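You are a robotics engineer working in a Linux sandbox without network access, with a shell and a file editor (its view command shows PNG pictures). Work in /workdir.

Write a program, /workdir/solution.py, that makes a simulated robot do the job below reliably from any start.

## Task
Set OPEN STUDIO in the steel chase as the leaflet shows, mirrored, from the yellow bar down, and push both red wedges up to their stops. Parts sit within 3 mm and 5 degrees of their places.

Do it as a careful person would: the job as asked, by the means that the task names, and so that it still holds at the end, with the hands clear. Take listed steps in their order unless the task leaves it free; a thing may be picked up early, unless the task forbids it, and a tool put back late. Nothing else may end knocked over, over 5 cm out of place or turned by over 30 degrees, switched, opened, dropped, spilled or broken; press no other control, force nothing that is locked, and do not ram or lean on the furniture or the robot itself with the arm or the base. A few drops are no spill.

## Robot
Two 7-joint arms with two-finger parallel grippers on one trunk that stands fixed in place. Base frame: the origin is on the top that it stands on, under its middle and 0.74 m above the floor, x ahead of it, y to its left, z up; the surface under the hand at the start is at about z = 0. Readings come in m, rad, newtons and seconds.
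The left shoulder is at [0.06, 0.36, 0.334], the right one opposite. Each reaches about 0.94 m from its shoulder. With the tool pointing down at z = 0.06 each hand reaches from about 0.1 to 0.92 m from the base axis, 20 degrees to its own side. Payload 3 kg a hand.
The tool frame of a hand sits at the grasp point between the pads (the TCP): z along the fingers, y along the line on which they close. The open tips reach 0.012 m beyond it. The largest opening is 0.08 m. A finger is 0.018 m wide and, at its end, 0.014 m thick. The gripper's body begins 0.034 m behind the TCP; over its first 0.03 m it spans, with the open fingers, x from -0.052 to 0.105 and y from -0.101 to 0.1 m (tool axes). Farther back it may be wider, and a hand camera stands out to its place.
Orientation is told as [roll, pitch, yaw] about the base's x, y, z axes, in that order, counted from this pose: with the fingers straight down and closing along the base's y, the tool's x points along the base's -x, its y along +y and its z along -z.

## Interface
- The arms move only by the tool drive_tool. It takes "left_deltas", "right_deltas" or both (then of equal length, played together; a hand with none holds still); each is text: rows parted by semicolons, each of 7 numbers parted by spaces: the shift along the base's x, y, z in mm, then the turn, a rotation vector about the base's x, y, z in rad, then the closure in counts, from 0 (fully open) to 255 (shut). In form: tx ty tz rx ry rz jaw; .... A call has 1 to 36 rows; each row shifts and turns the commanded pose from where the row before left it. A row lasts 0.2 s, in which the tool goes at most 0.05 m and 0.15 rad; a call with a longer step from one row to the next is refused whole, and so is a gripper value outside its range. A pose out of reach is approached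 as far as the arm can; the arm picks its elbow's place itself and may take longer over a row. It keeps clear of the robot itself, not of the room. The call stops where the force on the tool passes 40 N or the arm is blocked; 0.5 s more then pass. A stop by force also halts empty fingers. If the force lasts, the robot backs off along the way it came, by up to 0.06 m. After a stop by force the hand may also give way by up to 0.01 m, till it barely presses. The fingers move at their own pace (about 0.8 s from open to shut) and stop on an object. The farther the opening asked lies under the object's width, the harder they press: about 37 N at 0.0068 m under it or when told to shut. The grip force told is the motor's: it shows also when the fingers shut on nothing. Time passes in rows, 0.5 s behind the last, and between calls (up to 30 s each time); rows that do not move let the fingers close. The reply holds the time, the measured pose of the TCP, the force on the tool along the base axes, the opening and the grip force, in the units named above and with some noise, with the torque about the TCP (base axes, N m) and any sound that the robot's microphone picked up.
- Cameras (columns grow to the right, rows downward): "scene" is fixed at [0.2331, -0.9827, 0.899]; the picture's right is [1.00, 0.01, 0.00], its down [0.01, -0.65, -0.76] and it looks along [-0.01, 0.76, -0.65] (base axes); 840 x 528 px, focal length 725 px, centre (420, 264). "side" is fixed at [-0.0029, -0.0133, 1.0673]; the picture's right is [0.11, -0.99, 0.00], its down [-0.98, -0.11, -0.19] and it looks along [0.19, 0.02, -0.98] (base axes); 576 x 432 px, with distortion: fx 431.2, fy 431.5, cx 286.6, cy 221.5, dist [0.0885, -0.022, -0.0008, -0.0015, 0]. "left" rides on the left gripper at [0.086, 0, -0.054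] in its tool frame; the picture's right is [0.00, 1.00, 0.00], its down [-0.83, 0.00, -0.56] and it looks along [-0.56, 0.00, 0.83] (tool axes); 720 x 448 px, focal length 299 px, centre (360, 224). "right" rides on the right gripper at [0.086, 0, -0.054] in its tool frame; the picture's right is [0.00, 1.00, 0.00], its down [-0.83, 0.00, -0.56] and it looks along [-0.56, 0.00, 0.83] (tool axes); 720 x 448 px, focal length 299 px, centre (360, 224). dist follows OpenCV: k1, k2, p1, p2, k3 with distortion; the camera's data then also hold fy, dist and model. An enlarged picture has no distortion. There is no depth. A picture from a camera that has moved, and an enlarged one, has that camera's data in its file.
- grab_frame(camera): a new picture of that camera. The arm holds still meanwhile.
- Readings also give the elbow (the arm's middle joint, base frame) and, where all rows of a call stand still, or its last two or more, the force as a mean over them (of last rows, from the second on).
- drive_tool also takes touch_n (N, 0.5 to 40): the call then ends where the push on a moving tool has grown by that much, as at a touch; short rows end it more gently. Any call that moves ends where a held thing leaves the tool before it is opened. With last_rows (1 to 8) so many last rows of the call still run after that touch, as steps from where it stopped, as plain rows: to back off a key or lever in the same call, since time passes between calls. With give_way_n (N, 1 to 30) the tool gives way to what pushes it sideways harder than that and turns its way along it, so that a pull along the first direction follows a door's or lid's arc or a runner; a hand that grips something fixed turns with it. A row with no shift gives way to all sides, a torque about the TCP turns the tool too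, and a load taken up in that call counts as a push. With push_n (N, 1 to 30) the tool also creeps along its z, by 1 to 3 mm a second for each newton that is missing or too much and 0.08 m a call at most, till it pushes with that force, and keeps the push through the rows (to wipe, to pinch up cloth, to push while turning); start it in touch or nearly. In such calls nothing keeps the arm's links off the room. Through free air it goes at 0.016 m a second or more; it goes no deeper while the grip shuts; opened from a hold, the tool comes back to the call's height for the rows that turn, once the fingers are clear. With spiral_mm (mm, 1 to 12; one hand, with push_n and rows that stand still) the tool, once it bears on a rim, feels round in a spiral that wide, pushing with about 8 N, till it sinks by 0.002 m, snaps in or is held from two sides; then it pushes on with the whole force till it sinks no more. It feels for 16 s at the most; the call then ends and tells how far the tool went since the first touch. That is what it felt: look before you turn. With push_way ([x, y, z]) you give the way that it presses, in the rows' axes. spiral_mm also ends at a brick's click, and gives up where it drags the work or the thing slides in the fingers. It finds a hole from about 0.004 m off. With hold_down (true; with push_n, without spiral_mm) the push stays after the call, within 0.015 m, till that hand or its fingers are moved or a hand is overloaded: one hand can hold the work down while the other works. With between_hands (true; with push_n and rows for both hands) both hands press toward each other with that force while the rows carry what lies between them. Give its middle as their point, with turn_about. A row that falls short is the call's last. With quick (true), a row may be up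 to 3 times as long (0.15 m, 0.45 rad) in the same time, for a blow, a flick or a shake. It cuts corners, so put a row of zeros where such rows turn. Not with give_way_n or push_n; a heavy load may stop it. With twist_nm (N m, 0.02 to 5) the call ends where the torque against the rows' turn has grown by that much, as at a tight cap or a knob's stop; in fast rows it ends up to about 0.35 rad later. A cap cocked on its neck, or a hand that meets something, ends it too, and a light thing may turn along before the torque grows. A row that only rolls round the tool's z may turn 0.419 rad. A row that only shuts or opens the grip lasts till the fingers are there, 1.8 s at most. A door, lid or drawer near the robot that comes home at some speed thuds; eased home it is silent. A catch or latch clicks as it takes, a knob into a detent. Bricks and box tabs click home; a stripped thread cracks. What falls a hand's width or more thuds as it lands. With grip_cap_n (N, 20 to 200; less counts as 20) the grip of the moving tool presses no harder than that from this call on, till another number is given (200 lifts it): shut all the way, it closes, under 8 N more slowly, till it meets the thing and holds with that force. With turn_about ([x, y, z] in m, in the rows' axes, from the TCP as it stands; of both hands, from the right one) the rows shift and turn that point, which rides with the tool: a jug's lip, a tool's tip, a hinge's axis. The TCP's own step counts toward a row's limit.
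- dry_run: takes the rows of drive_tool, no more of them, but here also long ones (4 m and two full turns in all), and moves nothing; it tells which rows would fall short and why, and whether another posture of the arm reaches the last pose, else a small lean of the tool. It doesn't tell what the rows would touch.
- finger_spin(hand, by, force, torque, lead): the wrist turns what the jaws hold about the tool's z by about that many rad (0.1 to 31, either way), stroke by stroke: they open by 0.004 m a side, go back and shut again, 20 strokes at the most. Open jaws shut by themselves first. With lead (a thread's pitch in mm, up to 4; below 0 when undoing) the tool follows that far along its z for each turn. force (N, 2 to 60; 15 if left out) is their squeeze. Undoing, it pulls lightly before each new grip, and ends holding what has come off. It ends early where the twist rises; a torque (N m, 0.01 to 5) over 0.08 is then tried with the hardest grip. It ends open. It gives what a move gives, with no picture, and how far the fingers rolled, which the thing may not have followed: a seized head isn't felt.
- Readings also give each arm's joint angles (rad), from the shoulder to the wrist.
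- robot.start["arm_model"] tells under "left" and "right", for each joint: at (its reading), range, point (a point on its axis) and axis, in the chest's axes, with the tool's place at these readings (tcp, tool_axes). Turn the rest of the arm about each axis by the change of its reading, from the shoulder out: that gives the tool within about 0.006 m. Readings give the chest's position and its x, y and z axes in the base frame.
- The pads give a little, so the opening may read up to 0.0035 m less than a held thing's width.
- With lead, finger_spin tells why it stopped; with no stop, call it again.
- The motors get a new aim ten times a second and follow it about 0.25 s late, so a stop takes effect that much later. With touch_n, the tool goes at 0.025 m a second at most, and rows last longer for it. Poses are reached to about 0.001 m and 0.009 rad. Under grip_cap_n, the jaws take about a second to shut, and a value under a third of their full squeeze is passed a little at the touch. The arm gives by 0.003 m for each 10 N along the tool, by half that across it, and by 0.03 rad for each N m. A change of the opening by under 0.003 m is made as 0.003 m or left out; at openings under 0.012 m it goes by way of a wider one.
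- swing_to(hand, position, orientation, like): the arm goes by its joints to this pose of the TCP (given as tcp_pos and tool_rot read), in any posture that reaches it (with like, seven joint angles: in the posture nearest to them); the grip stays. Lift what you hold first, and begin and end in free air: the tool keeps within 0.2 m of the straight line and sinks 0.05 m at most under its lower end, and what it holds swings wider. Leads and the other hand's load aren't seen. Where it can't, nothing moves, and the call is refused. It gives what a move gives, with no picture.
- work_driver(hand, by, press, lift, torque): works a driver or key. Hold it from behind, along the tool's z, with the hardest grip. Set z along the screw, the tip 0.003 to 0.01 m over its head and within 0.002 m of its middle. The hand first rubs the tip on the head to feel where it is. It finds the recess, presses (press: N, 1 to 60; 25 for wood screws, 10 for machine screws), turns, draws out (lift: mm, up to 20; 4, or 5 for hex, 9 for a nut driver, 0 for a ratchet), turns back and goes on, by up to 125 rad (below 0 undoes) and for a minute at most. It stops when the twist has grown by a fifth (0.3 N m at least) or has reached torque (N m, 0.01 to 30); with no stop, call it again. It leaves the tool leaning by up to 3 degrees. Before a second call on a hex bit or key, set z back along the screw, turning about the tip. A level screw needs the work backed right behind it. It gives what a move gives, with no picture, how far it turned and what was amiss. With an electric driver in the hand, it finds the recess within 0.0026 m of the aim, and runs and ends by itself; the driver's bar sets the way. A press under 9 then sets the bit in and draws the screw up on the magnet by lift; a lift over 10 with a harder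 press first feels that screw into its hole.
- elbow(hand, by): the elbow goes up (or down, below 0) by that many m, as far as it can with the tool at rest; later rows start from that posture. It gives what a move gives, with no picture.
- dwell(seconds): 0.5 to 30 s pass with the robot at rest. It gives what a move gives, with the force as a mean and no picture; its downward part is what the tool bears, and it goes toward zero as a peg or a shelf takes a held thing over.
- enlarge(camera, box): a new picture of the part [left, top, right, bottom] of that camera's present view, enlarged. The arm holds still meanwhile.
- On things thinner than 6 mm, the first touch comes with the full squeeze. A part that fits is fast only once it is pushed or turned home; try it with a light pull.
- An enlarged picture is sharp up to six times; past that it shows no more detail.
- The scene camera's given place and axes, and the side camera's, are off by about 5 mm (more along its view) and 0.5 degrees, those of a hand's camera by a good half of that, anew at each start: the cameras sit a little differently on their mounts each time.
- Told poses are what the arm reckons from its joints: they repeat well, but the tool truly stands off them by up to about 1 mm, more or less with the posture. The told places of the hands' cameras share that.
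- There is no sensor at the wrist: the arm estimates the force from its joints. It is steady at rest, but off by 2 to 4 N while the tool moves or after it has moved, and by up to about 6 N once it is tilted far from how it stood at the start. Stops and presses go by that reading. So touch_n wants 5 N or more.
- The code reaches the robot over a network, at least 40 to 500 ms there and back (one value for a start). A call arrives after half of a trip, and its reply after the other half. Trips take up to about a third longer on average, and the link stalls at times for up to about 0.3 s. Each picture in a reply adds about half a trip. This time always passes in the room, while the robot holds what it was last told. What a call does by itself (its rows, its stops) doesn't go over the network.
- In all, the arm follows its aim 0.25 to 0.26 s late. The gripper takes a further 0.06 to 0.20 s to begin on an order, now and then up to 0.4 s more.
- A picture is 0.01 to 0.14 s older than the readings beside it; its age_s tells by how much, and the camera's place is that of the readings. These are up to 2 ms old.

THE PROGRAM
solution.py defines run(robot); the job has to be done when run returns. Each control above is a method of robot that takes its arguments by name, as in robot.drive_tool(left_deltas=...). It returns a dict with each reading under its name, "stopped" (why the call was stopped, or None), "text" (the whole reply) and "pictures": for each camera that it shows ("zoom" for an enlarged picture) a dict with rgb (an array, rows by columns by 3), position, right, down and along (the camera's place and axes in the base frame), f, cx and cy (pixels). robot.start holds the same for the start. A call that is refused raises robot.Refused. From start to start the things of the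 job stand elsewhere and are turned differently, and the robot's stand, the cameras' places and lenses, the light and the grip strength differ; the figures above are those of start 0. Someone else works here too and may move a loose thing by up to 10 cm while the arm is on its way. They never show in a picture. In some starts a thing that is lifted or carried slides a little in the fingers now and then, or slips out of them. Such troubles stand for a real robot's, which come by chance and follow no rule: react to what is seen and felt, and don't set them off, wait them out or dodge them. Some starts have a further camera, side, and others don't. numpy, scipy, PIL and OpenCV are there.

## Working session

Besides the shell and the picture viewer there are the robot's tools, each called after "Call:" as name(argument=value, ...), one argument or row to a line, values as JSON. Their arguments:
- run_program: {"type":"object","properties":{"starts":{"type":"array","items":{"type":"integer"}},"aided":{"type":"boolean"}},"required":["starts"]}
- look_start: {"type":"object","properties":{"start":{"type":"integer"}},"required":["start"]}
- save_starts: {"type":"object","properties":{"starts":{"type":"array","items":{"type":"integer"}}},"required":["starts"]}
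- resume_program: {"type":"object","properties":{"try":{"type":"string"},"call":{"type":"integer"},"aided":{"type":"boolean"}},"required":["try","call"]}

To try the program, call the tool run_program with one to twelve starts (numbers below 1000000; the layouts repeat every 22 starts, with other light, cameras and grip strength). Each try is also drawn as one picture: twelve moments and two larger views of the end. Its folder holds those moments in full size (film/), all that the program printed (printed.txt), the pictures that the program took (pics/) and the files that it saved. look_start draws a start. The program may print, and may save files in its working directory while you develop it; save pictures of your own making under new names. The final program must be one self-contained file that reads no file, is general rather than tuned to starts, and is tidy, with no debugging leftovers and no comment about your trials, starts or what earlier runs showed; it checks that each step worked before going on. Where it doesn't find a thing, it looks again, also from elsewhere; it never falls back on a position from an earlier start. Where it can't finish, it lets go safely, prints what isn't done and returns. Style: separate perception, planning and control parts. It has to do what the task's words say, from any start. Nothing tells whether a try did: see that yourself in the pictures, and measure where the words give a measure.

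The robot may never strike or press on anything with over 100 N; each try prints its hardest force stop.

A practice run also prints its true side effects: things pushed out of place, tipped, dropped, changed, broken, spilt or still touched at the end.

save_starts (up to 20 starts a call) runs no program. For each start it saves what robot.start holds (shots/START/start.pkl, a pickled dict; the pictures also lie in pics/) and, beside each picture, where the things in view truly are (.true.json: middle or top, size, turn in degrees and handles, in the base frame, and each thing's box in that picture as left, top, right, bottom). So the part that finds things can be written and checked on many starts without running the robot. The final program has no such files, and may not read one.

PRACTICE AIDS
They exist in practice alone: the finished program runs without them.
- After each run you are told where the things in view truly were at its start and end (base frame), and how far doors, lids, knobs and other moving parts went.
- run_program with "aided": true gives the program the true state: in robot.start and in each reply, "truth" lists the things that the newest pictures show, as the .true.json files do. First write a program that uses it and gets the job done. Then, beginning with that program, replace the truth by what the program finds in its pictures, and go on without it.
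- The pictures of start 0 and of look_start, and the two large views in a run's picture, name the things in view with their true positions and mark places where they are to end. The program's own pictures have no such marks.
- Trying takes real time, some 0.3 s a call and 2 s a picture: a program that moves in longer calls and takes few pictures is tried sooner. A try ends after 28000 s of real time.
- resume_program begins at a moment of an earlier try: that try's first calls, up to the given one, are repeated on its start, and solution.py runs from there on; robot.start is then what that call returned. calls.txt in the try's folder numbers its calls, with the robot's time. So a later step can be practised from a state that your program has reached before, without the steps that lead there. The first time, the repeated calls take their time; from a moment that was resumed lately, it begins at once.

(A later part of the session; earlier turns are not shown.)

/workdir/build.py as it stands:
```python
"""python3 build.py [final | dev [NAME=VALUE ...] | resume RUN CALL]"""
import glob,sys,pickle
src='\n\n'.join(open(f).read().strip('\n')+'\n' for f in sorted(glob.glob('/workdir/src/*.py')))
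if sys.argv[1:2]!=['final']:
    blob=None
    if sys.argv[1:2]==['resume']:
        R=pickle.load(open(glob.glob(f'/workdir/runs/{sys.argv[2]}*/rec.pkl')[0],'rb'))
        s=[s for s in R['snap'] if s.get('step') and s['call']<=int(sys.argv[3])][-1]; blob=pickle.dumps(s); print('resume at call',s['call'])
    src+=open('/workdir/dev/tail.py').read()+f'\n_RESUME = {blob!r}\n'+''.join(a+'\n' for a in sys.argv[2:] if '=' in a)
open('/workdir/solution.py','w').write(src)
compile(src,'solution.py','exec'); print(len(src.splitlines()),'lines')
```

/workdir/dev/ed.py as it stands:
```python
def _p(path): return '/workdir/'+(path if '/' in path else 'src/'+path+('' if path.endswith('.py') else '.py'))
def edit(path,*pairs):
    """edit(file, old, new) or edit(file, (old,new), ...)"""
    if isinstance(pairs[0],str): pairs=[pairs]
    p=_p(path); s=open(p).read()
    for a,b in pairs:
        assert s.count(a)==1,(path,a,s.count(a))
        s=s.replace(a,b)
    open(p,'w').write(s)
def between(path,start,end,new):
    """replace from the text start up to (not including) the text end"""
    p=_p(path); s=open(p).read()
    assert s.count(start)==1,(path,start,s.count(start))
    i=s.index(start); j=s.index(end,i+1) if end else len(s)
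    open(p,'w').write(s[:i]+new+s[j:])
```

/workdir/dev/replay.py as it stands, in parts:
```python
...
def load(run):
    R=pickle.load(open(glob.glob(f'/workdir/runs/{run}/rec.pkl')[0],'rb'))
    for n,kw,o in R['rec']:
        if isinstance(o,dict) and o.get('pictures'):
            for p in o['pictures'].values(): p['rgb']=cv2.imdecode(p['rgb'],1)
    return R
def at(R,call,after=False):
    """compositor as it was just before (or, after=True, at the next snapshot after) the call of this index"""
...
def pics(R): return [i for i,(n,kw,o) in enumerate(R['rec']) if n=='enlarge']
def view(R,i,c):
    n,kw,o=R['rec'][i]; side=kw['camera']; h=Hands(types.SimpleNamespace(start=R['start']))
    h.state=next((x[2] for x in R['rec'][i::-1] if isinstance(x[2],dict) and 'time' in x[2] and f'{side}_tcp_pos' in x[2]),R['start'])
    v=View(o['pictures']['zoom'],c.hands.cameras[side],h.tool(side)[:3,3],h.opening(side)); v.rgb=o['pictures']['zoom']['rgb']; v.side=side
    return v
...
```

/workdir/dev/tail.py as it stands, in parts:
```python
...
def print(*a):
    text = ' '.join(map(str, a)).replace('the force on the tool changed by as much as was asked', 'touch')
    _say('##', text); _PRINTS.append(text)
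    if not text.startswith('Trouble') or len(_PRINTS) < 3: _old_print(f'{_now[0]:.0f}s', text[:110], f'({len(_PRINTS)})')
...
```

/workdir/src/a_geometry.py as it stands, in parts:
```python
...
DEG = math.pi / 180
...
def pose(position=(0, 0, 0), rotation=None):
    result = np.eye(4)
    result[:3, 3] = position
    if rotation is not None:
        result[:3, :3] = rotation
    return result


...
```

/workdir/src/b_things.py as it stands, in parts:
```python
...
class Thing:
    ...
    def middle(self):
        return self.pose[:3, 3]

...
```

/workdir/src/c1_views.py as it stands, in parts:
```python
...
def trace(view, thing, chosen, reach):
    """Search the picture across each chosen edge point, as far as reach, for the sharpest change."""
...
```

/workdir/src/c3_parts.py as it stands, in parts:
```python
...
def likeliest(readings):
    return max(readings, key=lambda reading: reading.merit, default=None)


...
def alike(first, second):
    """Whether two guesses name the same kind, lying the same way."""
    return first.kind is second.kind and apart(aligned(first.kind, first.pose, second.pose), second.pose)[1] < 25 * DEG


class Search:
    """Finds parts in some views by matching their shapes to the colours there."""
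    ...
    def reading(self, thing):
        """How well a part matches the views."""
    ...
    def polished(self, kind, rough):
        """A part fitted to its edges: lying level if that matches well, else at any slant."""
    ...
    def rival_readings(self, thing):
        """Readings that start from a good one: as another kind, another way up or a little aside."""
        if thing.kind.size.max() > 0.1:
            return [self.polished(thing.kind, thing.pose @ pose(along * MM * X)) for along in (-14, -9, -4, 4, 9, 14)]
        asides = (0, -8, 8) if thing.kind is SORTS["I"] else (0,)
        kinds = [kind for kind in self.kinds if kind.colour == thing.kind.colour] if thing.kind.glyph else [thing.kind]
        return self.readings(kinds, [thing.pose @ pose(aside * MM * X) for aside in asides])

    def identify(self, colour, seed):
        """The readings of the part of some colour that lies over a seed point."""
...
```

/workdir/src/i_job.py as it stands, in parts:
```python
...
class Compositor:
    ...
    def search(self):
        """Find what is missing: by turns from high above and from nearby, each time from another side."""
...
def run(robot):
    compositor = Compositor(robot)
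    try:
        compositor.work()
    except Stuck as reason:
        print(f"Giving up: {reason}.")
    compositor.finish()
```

```bash
cd /workdir && export OMP_NUM_THREADS=1; head -12 runs/020_start43/trace.txt | cut -c1-200; python3 - <<'E'
import sys; sys.path.insert(0,'/workdir/dev')
from replay import *
R=load('020_start43'); print([p for p in pics(R) if p<90])
E
cat src/c3_parts.py | sed -n '95,315p'
```

```text
    31 c22  SEARCH wed wed H? P E H T S O I L U D N foo spa spa reg [-1.5 0.7 -2.1 2.8 -3.8 1.3] [-0.6 -3.1 -3.1 -2.9 3.0 -0.6]
    31 c22  inspect H [490 251 16] [1.0 0.3 0.0]
    71 c29     refit O e0.76 f0.99 l0.35 lean 0 [-0.1 0.2 -0.1] | true letter o [1 0 -1] t90
    71 c29     -> O [490 251 15] [1.0 0.3 0.0] True
    71 c29  PICK spacing block [319 -6 20] left set cost 1.5 tilt 0/0 w50 [-3.6 0.0 -8.7]
    76 c32     refit spa e0.94 f0.99 l0.00 lean 0 [-1.1 0.2 -0.1] | true spacing  [-1 -0 -1] t0
    85 c37     picked 49.3
    88 c39     in hand [-0.5 -0.4 -0.2][0.1 -1.1 -0.0] 0.93
    98 c45    push spa y [0.7 -20.9] 0.1
   116 c56       -> [-1.1 -0.2] 0.2 chase [295.2 159.6 15.4]
   116 c56  PICK O [490 251 15] right lay cost 2.2 tilt 0/0 w50 [7.5 0.0 -1.3]
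   124 c59     refit O e0.67 f0.95 l0.41 lean 18 [-1.0 0.1 0.9] | true letter o [-0 0 0] t90
[1, 2, 4, 5, 7, 8, 10, 11, 14, 16, 19, 21, 25, 28, 31, 38, 44, 48, 55, 58, 60, 68, 73, 76, 78, 80, 83, 86]
def levelled(frame):
    """A pose turned onto its nearest face."""
    axis = np.argmax(abs(frame[2, :3]))
    return pose(frame[:3, 3], turn_between(frame[:3, axis] * np.sign(frame[2, axis]), Z) @ frame[:3, :3])


def long_turns(kind):
    """The different poses of a kind that leave its long axis in line."""
    distinct = []
    for quarter, end in itertools.product(range(4), (0, math.pi)):
        turned = turn(np.eye(3)[np.argmax(kind.size)], quarter * math.pi / 2) @ turn(Z, end)
        if not any(np.allclose(turned, known @ symmetry) for known in distinct for symmetry in kind.symmetries):
            distinct.append(turned)
    return distinct


ROLLS = [rot(Y, quarter * math.pi / 2) for quarter in range(4)]
FACES = ROLLS + [rot(X, math.pi / 2), rot(X, -math.pi / 2)]


def legibility(kind, areas, shades):
    """For each pose: how well the dark places on each face of a sort match its inked places (-1 to 1)."""
    def within_faces(values):
        means = (areas * values) @ kind.skin_faces / (areas @ kind.skin_faces + 1e-12)
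        return values - means @ kind.skin_faces.T

    ink, dark = within_faces(np.float32(kind.skin_inked)), within_faces(-shades)
    return (areas * ink * dark).sum(1) / np.sqrt((areas * ink ** 2).sum(1) * (areas * (dark ** 2 + 0.01)).sum(1) + 1e-18)


@dataclass
class Reading:
    """A guess at a part: the area of its colour, the shares of its edges and skin that show, its legibility."""
    thing: Thing
    area: float
    edges: float
    fill: float
    legibility: float

    @property
    def merit(self):
        return 0.4 * math.log(max(self.area / MM ** 2, 1)) + self.edges + self.legibility

    @property
    def beyond_doubt(self):
        """Whether this is a broad sort whose letter shows plainly."""
        return self.edges > 0.7 and self.legibility > 0.65 and self.thing.pose[2, 2] > 0.7 and self.thing.kind is not SORTS["I"]


def likeliest(readings):
    return max(readings, key=lambda reading: reading.merit, default=None)


def aligned(kind, frame, wanted):
    """Of the poses that a part's symmetries allow, the one that is turned most like a wanted pose."""
    return max((frame @ symmetry for symmetry in kind.symmetries), key=lambda option: (option[:3, :3] * wanted[:3, :3]).sum())


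def alike(first, second):
    """Whether two guesses name the same kind, lying the same way."""
    return first.kind is second.kind and apart(aligned(first.kind, first.pose, second.pose), second.pose)[1] < 25 * DEG


class Search:
    """Finds parts in some views by matching their shapes to the colours there."""

    def __init__(self, views, bench, kinds, sought=None):
        self.views, self.chase, self.kinds, self.random = views, bench.chase, kinds, np.random.default_rng(0)
        for view in views:
            view.evidence = view.evidence or colour_evidence(view, bench)
        self.evidence = [copy.deepcopy(view.evidence) for view in views]
        self.reds = [np.ascontiguousarray(view.shades[..., 0]) for view in views]
        self.known = []
        self.terrain = Terrain([bench.slab, bench.chase], [part for part in bench.parts if part is not sought and bench.in_chase(part)])
        for part in bench.parts:
            if part is not sought:
                self.explain(part)

    def explain(self, thing):
        """From now on, the pixels that a thing covers speak for no other."""
        self.known.append(thing)
        for view, evidence in zip(self.views, self.evidence):
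            mask = silhouette(view, [thing], 1)
            for layer in evidence.values():
                layer[mask] = np.minimum(layer[mask], -0.1)

    def votes(self, kind, poses, stride=1):
        """For each view that shows them: the poses' areas of skin, and the evidence and the shades on these."""
        skin = np.float32([*kind.skin[::stride].T, np.ones(len(kind.skin[::stride]))])
        for view, evidence, reds in zip(self.views, self.evidence, self.reds):
            if view.shows(poses[0, :3, 3], -kind.size.max() / 2 * view.focal / view.eye[2]):
                local = np.float32(inverse(view.frame) @ poses)[:, :3]
                points = local @ skin
                pixels = np.float32(np.dstack([points[:, axis] / points[:, 2] * view.focal + view.centre[axis] for axis in (0, 1)]))
                facing = np.einsum("nij,ni->nj", local[..., :3], -unit(local[..., 3])) @ np.float32(kind.skin_normals[::stride].T)
                votes = cv2.remap(evidence["sort" if kind.glyph else kind.colour], pixels, None, cv2.INTER_LINEAR)
                areas = np.maximum(facing, 0) * np.float32(kind.skin_areas[::stride] * stride) * (votes != 0)
                yield areas, votes, sample(reds, pixels) if stride == 1 else None

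    def cover(self, kind, poses, lettered=False):
        """For each pose: the area that the part would show in the views, weighed by the evidence there."""
        total = 0
        for areas, votes, shades in self.votes(kind, poses, 1 if lettered else 3):
            total += (areas * votes).sum(1)
            if lettered and kind.glyph:
                total += areas.sum(1) * legibility(kind, areas, shades)
        return total * (1 - 0.1 * lean(poses))

    def screens(self, thing):
        return [self.chase, *[part for part in self.known if math.dist(part.middle, thing.middle) < 0.12]]

    def evolve(self, kind, poses, rounds, brood, lettered=False):
        """Improve a stack of poses by random trials, each line on its own."""
        best = self.cover(kind, poses, lettered)
        for size in rounds:
            count = len(poses) * brood
            steps = self.random.normal(size=(count, 5)) * (self.random.random((count, 5)) < 0.6) * size * MM
            trials = np.repeat(poses, brood, 0)
            trials[:, :2, 3] += steps[:, :2]
            spins = steps[:, 2:] / (kind.size.max() / 2) * (1.5, 1.5, 1)
            trials[:, :3, :3] = Rotation.from_rotvec(spins).as_matrix() @ trials[:, :3, :3]
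            trials = self.terrain.lower(kind, trials)
            tried = self.cover(kind, trials, lettered).reshape(-1, brood)
            better = tried.max(1) > best
            poses[better] = trials[np.arange(len(poses)) * brood + tried.argmax(1)][better]
            best = np.maximum(best, tried.max(1))
        order = np.argsort(-best)
        return poses[order], best[order]

    def rough_poses(self, kind, seed):
        """The best poses of a shape that lies over a seed point, and their scores."""
        count = 1500
        faces = [face for face in FACES if abs(face[2]) @ kind.size < 60 * MM]
        spins = Rotation.from_rotvec(self.random.uniform(0, 2 * math.pi, (count, 1)) * Z).as_matrix()
        rotations = spins @ np.array(faces)[self.random.integers(len(faces), size=count)]
        offsets = self.random.uniform(-0.5, 0.5, (count, 3)) * (kind.size - 0.5 * np.median(kind.size))
        positions = np.append(seed, 0) + np.einsum("nij,nj->ni", rotations, offsets) + self.random.normal(size=(count, 3)) * 2 * MM
        poses = self.terrain.lower(kind, stacked(positions, rotations))
        poses = poses[np.argsort(-self.cover(kind, poses))[:16]]
        poses, _ = self.evolve(kind, poses, (5, 4, 3, 3), 20)
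        return self.evolve(kind, poses[:6], (3, 2, 1.5, 1, 0.7), 30)

    def reading(self, thing):
        """How well a part matches the views."""
        total, filled, legible = 1e-9, 0, 0
        for areas, votes, shades in self.votes(thing.kind, thing.pose[None]):
            total, filled = total + areas.sum(), filled + (areas * votes).sum()
            legible += areas.sum() * legibility(thing.kind, areas, shades)[0] if thing.kind.glyph else 0
        return Reading(thing, self.cover(thing.kind, thing.pose[None])[0],
                       agreement(self.views, thing, self.screens(thing)) or 0, filled / total, legible / total)

    def polished(self, kind, rough):
        """A part fitted to its edges: lying level if that matches well, else at any slant."""
        level = Thing(kind, self.terrain.lower(kind, levelled(rough)[None])[0])
        fit(self.views, {level: LEVEL}, (3, 2.5, 2, 1.5, 1, 0.7), self.screens(level))
        readings = [self.reading(level)]
        if readings[0].edges < 0.6 or self.terrain.uneven(kind, level.pose[None])[0]:
            slanted = Thing(kind, rough.copy())
            fit(self.views, {slanted: spread((3, 3, 1.5), 8)}, (3, 2.5, 2, 1.5, 1, 0.7), self.screens(slanted))
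            readings.append(self.reading(slanted))
        return max(readings, key=lambda reading: reading.merit + 0.06 * (reading.thing is level))

    def readings(self, kinds, roughs):
        """What may lie at some rough poses: each of some kinds, on each long face and either way round."""
        trials = []
        for kind in kinds:
            poses = np.array([rough @ turned for rough in roughs for turned in long_turns(kind)])
            poses, scores = self.evolve(kind, self.terrain.lower(kind, poses), (1.5, 1), 8, True)
            trials += [(score, kind, found) for found, score in zip(poses, scores)]
        trials.sort(key=lambda trial: -trial[0])
        return [self.polished(kind, self.evolve(kind, found[None], (2, 1.5, 1, 0.7), 30, True)[0][0])
                for _, kind, found in trials[:8]]

    def rival_readings(self, thing):
        """Readings that start from a good one: as another kind, another way up or a little aside."""
        if thing.kind.size.max() > 0.1:
            return [self.polished(thing.kind, thing.pose @ pose(along * MM * X)) for along in (-14, -9, -4, 4, 9, 14)]
        asides = (0, -8, 8) if thing.kind is SORTS["I"] else (0,)
        kinds = [kind for kind in self.kinds if kind.colour == thing.kind.colour] if thing.kind.glyph else [thing.kind]
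        return self.readings(kinds, [thing.pose @ pose(aside * MM * X) for aside in asides])

    def identify(self, colour, seed):
        """The readings of the part of some colour that lies over a seed point."""
        groups = [[kind for kind in family if kind in self.kinds] for family in FAMILIES if family[0].colour == colour]
        roughs = [(*self.rough_poses(group[0], seed), group) for group in groups if group]
        most = max(scores[0] for _, scores, _ in roughs)
        readings = [reading for poses, scores, group in roughs if scores[0] > max(0.75 * most, 200 * MM ** 2)
                    for reading in self.readings(group, poses[:1])]
        best = likeliest(readings)
        return readings + self.rival_readings(best.thing) if best and not best.beyond_doubt else readings

    def seeds(self, colour):
        """Places where a colour shows that no known part explains, strongest first."""
        plan = Plan(BENCH_LOW, BENCH_HIGH, 2 * MM)
        tried = np.zeros((len(plan.ys), len(plan.xs)), np.uint8)
        for _ in range(40):
            layers = [np.maximum(evidence[colour], 0) for evidence in self.evidence]
            peaks = cv2.GaussianBlur(np.float32(plan.mean(self.views, layers, 0.02)), (0, 0), 3) * (1 - tried)
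            if peaks.max() < 0.22:
                return
            cv2.circle(tried, np.unravel_index(peaks.argmax(), peaks.shape)[::-1], 8, 1, -1)
            yield plan.place(peaks.argmax())

    def discover(self):
        """The parts in the views that aren't known yet: first the plain cases, then the doubtful ones."""
        for least_edges, least_fill in ((0.62, 0.3), (0.5, 0.2)):
            for colour in dict.fromkeys(kind.colour for kind in ALL_KINDS if kind in self.kinds):
                for seed in self.seeds(colour):
                    readings = self.identify(colour, seed)
                    best = likeliest(readings)
                    if best and best.edges > least_edges and best.fill > least_fill:
                        rival = likeliest([reading for reading in readings if not alike(reading.thing, best.thing)])
                        unclear = best.thing.pose[2, 2] < 0.7 or bool(rival and best.merit - rival.merit < 0.12)
                        best.thing.doubts = self.kinds if best.thing.kind.glyph and unclear else ()
                        self.explain(best.thing)
                        yield best.thing


FAMILIES = [[WEDGE], [SORTS[letter] for letter in "SOPENTUDHL"], [SORTS["I"]], [STICK], [SPACER], [REGLET]]
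ALL_KINDS = [kind for family in FAMILIES for kind in family]
STOCK = Counter([slot.kind for slot in forme()] + [SORTS["H"], SORTS["L"]])
```

```bash
cd /workdir && export OMP_NUM_THREADS=1; python3 dev/replay.py 020_start43 25 28 58 60
```

```text
(no output)
```

View /workdir/pics/a.png

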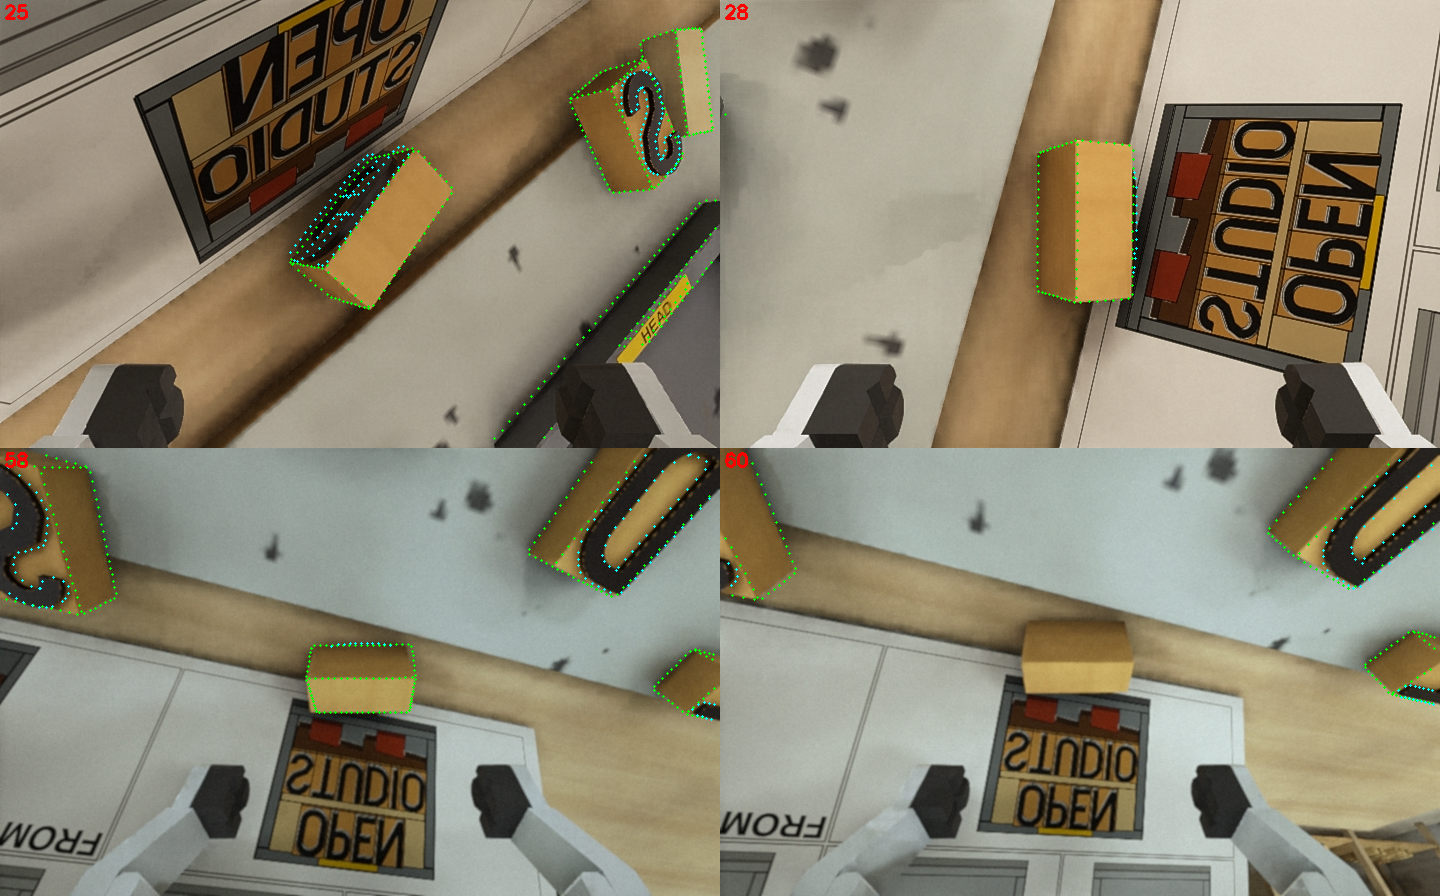

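```bash
cd /workdir && export OMP_NUM_THREADS=1; cat > dev/t_refit.py <<'E'
import sys; sys.path.insert(0,'/workdir/dev')
from replay import *
import re
def one(run):
    R=load(run); out=[]; lines=open(f'/workdir/runs/{run}/trace.txt').read().split('\n'); n=0
    for a,b in zip(lines,lines[1:]):
        m=re.search(r'c(\d+)\s+PICK (.*?) \[(.*?)\]',a)
        if not m: continue
        i=min(p for p in pics(R) if p>=int(m[1])); c=at(R,i); v=view(R,i,c)
        part=min(c.bench.parts,key=lambda p:math.dist(p.middle,np.array(m[3].split(),float)/1000)); n+=1
        S=Search([v],c.bench,[part.kind],part); same=S.polished(part.kind,part.pose)
        rivals=S.rival_readings(same.thing) if not same.beyond_doubt else []
        rivals+=S.identify(part.kind.colour,part.middle[:2]) if same.edges<0.65 else []
        best=likeliest([r for r in rivals if not alike(r.thing,same.thing) or math.dist(r.thing.middle,same.thing.middle)>0.003])
        if best and best.merit>same.merit-0.05 or same.edges<0.65 or same.fill<0.3:
            T=R['rec'][i][2].get('truth'); T=T['things'] if isinstance(T,dict) else T
            def f(r):
                if not r: return ''
                t=min(T,key=lambda t:math.dist(t['centre'],r.thing.middle)) if T else None
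                return f"m{r.merit:.2f} e{r.edges:.2f} f{r.fill:.2f} l{r.legibility:.2f} t{math.acos(r.thing.pose[2,2].clip(-1,1))/DEG:.0f}"+(f"/{t['tilt']} d{math.dist(t['centre'],r.thing.middle)*1000:.0f}" if t else '')
            out.append(f"{run[:3]}/{run[9:]} c{i} {part.kind.name[:3]}{'*'*part.inspected} SAME {f(same)} RIVAL {f(best)}")
    return '\n'.join(out)
import multiprocessing as mp
with mp.Pool(2) as p:
    for r in p.imap(one,sys.argv[1:]):
        if r: print(r,flush=True)
E
time python3 dev/t_refit.py $(cd runs; ls -d 020_* 019_* 017_*)
```

```text
017/28 c508 wed SAME m3.64 e0.97 f0.97 l0.00 t90/90 d1 RIVAL m3.63 e0.96 f0.97 l0.00 t90/90 d1
017/31 c184 spa SAME m3.06 e0.83 f0.20 l0.00 t90/90 d1 RIVAL m2.90 e0.37 f0.64 l0.00 t21/90 d8
017/31 c227 reg SAME m3.74 e0.96 f0.98 l0.00 t0/0 d0 RIVAL m3.69 e0.92 f1.00 l0.00 t0/0 d4
017/31 c371 I* SAME m3.64 e0.72 f1.00 l0.06 t90/90 d1 RIVAL m4.19 e0.62 f1.00 l0.71 t90/90 d3
017/47 c87 P* SAME m4.50 e0.78 f0.98 l0.95 t90/90 d0 RIVAL m4.51 e0.84 f0.99 l0.93 t90/90 d0
017/47 c106 P* SAME m4.42 e0.77 f0.84 l0.94 t90/90 d0 RIVAL m4.42 e0.83 f0.83 l0.93 t90/90 d0
017/47 c138 P SAME m4.53 e0.73 f0.96 l0.96 t90/90 d1 RIVAL m4.52 e0.80 f0.95 l0.93 t90/90 d1
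017/47 c175 P* SAME m4.44 e0.64 f0.96 l0.96 t90/90 d1 RIVAL m4.39 e0.69 f0.97 l0.89 t90/90 d1
017/47 c210 P* SAME m4.52 e0.73 f0.99 l0.95 t90/90 d1 RIVAL m4.55 e0.80 f0.99 l0.94 t90/90 d1
019/29 c91 P* SAME m4.48 e0.71 f1.00 l0.93 t90/90 d0 RIVAL m4.51 e0.79 f1.00 l0.90 t90/90 d0
019/29 c410 I* SAME m3.81 e0.90 f1.00 l0.05 t90/90 d2 RIVAL m4.22 e0.75 f0.99 l0.61 t90/90 d4
019/29 c442 I SAME m4.07 e0.62 f0.98 l0.60 t90/90 d4 RIVAL m3.78 e0.83 f0.95 l0.11 t90/90 d2
019/29 c614 I SAME m4.23 e0.73 f0.80 l0.79 t90/90 d3 RIVAL m4.47 e0.73 f0.97 l0.94 t90/90 d1
019/33 c57 O SAME m0.27 e0.12 f-0.52 l0.15 t0/0 d48 RIVAL m4.55 e0.83 f0.86 l0.74 t0/0 d14
019/33 c59 O SAME m0.17 e0.14 f-0.37 l0.03 t0/0 d32 RIVAL m4.60 e0.88 f0.85 l0.75 t0/0 d2
019/33 c538 wed SAME m3.68 e0.99 f1.00 l0.00 t90/90 d1 RIVAL m3.66 e0.98 f1.00 l0.00 t90/90 d1
020/36 c184 spa SAME m0.88 e0.88 f-0.02 l0.00 t90/90 d1 RIVAL m3.02 e0.58 f0.78 l0.00 t70/90 d15
020/36 c186 spa SAME m2.75 e0.43 f0.27 l0.00 t90/90 d11 RIVAL m3.31 e0.74 f0.49 l0.00 t87/90 d2
020/36 c188 spa SAME m0.93 e0.93 f-0.08 l0.00 t90/90 d0 RIVAL m2.80 e0.52 f0.43 l0.00 t166/90 d11
020/36 c190 spa SAME m2.80 e0.40 f0.32 l0.00 t0/90 d7 RIVAL m3.31 e0.86 f0.34 l0.00 t90/90 d1
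020/36 c192 spa SAME m2.66 e0.94 f0.06 l0.00 t90/90 d0 RIVAL m2.79 e0.41 f0.50 l0.00 t80/90 d12
020/36 c200 spa SAME m0.95 e0.95 f0.02 l0.00 t90/90 d0 RIVAL m2.81 e0.38 f0.48 l0.00 t103/90 d11
020/36 c207 spa SAME m2.30 e0.92 f0.02 l0.00 t90/90 d1 RIVAL m2.84 e0.42 f0.55 l0.00 t22/90 d12
020/36 c215 spa SAME m2.93 e0.92 f0.07 l0.00 t90/90 d0 RIVAL m2.88 e0.39 f0.64 l0.00 t21/90 d13
020/36 c223 spa SAME m2.86 e0.91 f0.07 l0.00 t90/90 d1 RIVAL m2.90 e0.51 f0.43 l0.00 t98/90 d8
020/36 c230 spa SAME m3.07 e0.91 f0.15 l0.00 t90/90 d0 RIVAL m2.99 e0.49 f0.53 l0.00 t86/90 d11
020/36 c516 wed SAME m3.64 e0.86 f0.98 l0.00 t180/0 d2 RIVAL m3.77 e0.99 f1.00 l0.00 t0/0 d2
020/36 c544 wed SAME m3.67 e0.84 f0.90 l0.00 t176/0 d2 RIVAL m3.77 e0.95 f0.92 l0.00 t0/0 d1
020/43 c58 O* SAME m3.72 e0.91 f0.98 l-0.02 t90/90 d1 RIVAL m3.89 e0.67 f0.95 l0.41 t162/90 d1
020/43 c449 I SAME m4.10 e0.63 f0.93 l0.91 t0/0 d1 RIVAL m3.54 e0.52 f0.05 l0.61 t58/0 d8
020/43 c605 wed SAME m3.37 e0.62 f0.90 l0.00 t90/90 d2 RIVAL m3.62 e0.78 f0.99 l0.00 t6/90 d1
020/43 c607 wed SAME m3.44 e0.71 f0.88 l0.00 t9/90 d2 RIVAL m3.57 e0.78 f0.87 l0.00 t90/90 d3
020/43 c611 wed SAME m3.61 e0.94 f0.95 l0.00 t90/90 d2 RIVAL m3.64 e0.97 f0.95 l0.00 t90/90 d2
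020/43 c641 wed SAME m3.63 e0.95 f0.97 l0.00 t90/90 d2 RIVAL m3.67 e0.98 f0.99 l0.00 t90/90 d2
020/51 c91 P* SAME m4.41 e0.69 f1.00 l0.89 t90/90 d1 RIVAL m4.45 e0.74 f1.00 l0.91 t90/90 d1
020/51 c388 I* SAME m3.69 e0.86 f0.89 l0.00 t90/90 d1 RIVAL m4.04 e0.71 f0.85 l0.53 t90/90 d4
020/62 c222 reg SAME m0.27 e0.27 f-0.21 l0.00 t90/90 d64 RIVAL m4.00 e0.99 f0.99 l0.00 t90/90 d1
020/62 c292 S* SAME m3.96 e0.96 f0.99 l0.09 t90/90 d1 RIVAL m3.92 e0.66 f0.99 l0.31 t90/90 d3
020/66 c262 S SAME m0.15 e0.15 f-1.00 l-0.01 t0/0 d69 RIVAL m0.49 e0.45 f-1.00 l0.04 t49/0 d70
020/66 c522 wed SAME m3.34 e0.80 f0.73 l0.00 t90/90 d3 RIVAL m3.30 e0.83 f0.73 l0.00 t90/90 d1
020/69 c96 P SAME m3.86 e0.62 f0.91 l0.42 t90/90 d3 RIVAL m4.38 e0.72 f0.94 l0.81 t90/90 d1
020/69 c271 reg SAME m3.77 e0.98 f0.96 l0.00 t180/0 d2 RIVAL m3.74 e0.97 f0.99 l0.00 t180/0 d18
real	0m37.760s
user	1m7.023s
sys	0m2.206s
```

```bash
cd /workdir && export OMP_NUM_THREADS=1; free -m | head -2; grep -c python3 /tmp/top.txt; awk '/python3/{print $6}' /tmp/top.txt | sort -n | tail -2; cat > /tmp/e.py <<'E'
import sys; sys.path.insert(0,'/workdir/dev')
from ed import edit, between
edit('c4_bench',('''        best = max([same, *rivals], key=lambda reading: reading.merit + 0.1 * (reading.thing.kind in lacking) + 0.05 * (reading is same))
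        if best.edges < 0.5 or best.fill < 0.15:
''','''        best = max([same, *[rival for rival in rivals if rival.edges > same.edges - 0.08]],
                   key=lambda reading: reading.merit + 0.1 * (reading.thing.kind in lacking) + 0.05 * (reading is same))
        if best.edges < (0.5 if best.fill > 0.15 else 0.75):
'''))
E
python3 /tmp/e.py; python3 build.py dev _LIMIT=2000
```

```text
               total        used        free      shared  buff/cache   available
Mem:            3984         340        2711          13        1169        3644
23
330720
330972
2591 lines
```

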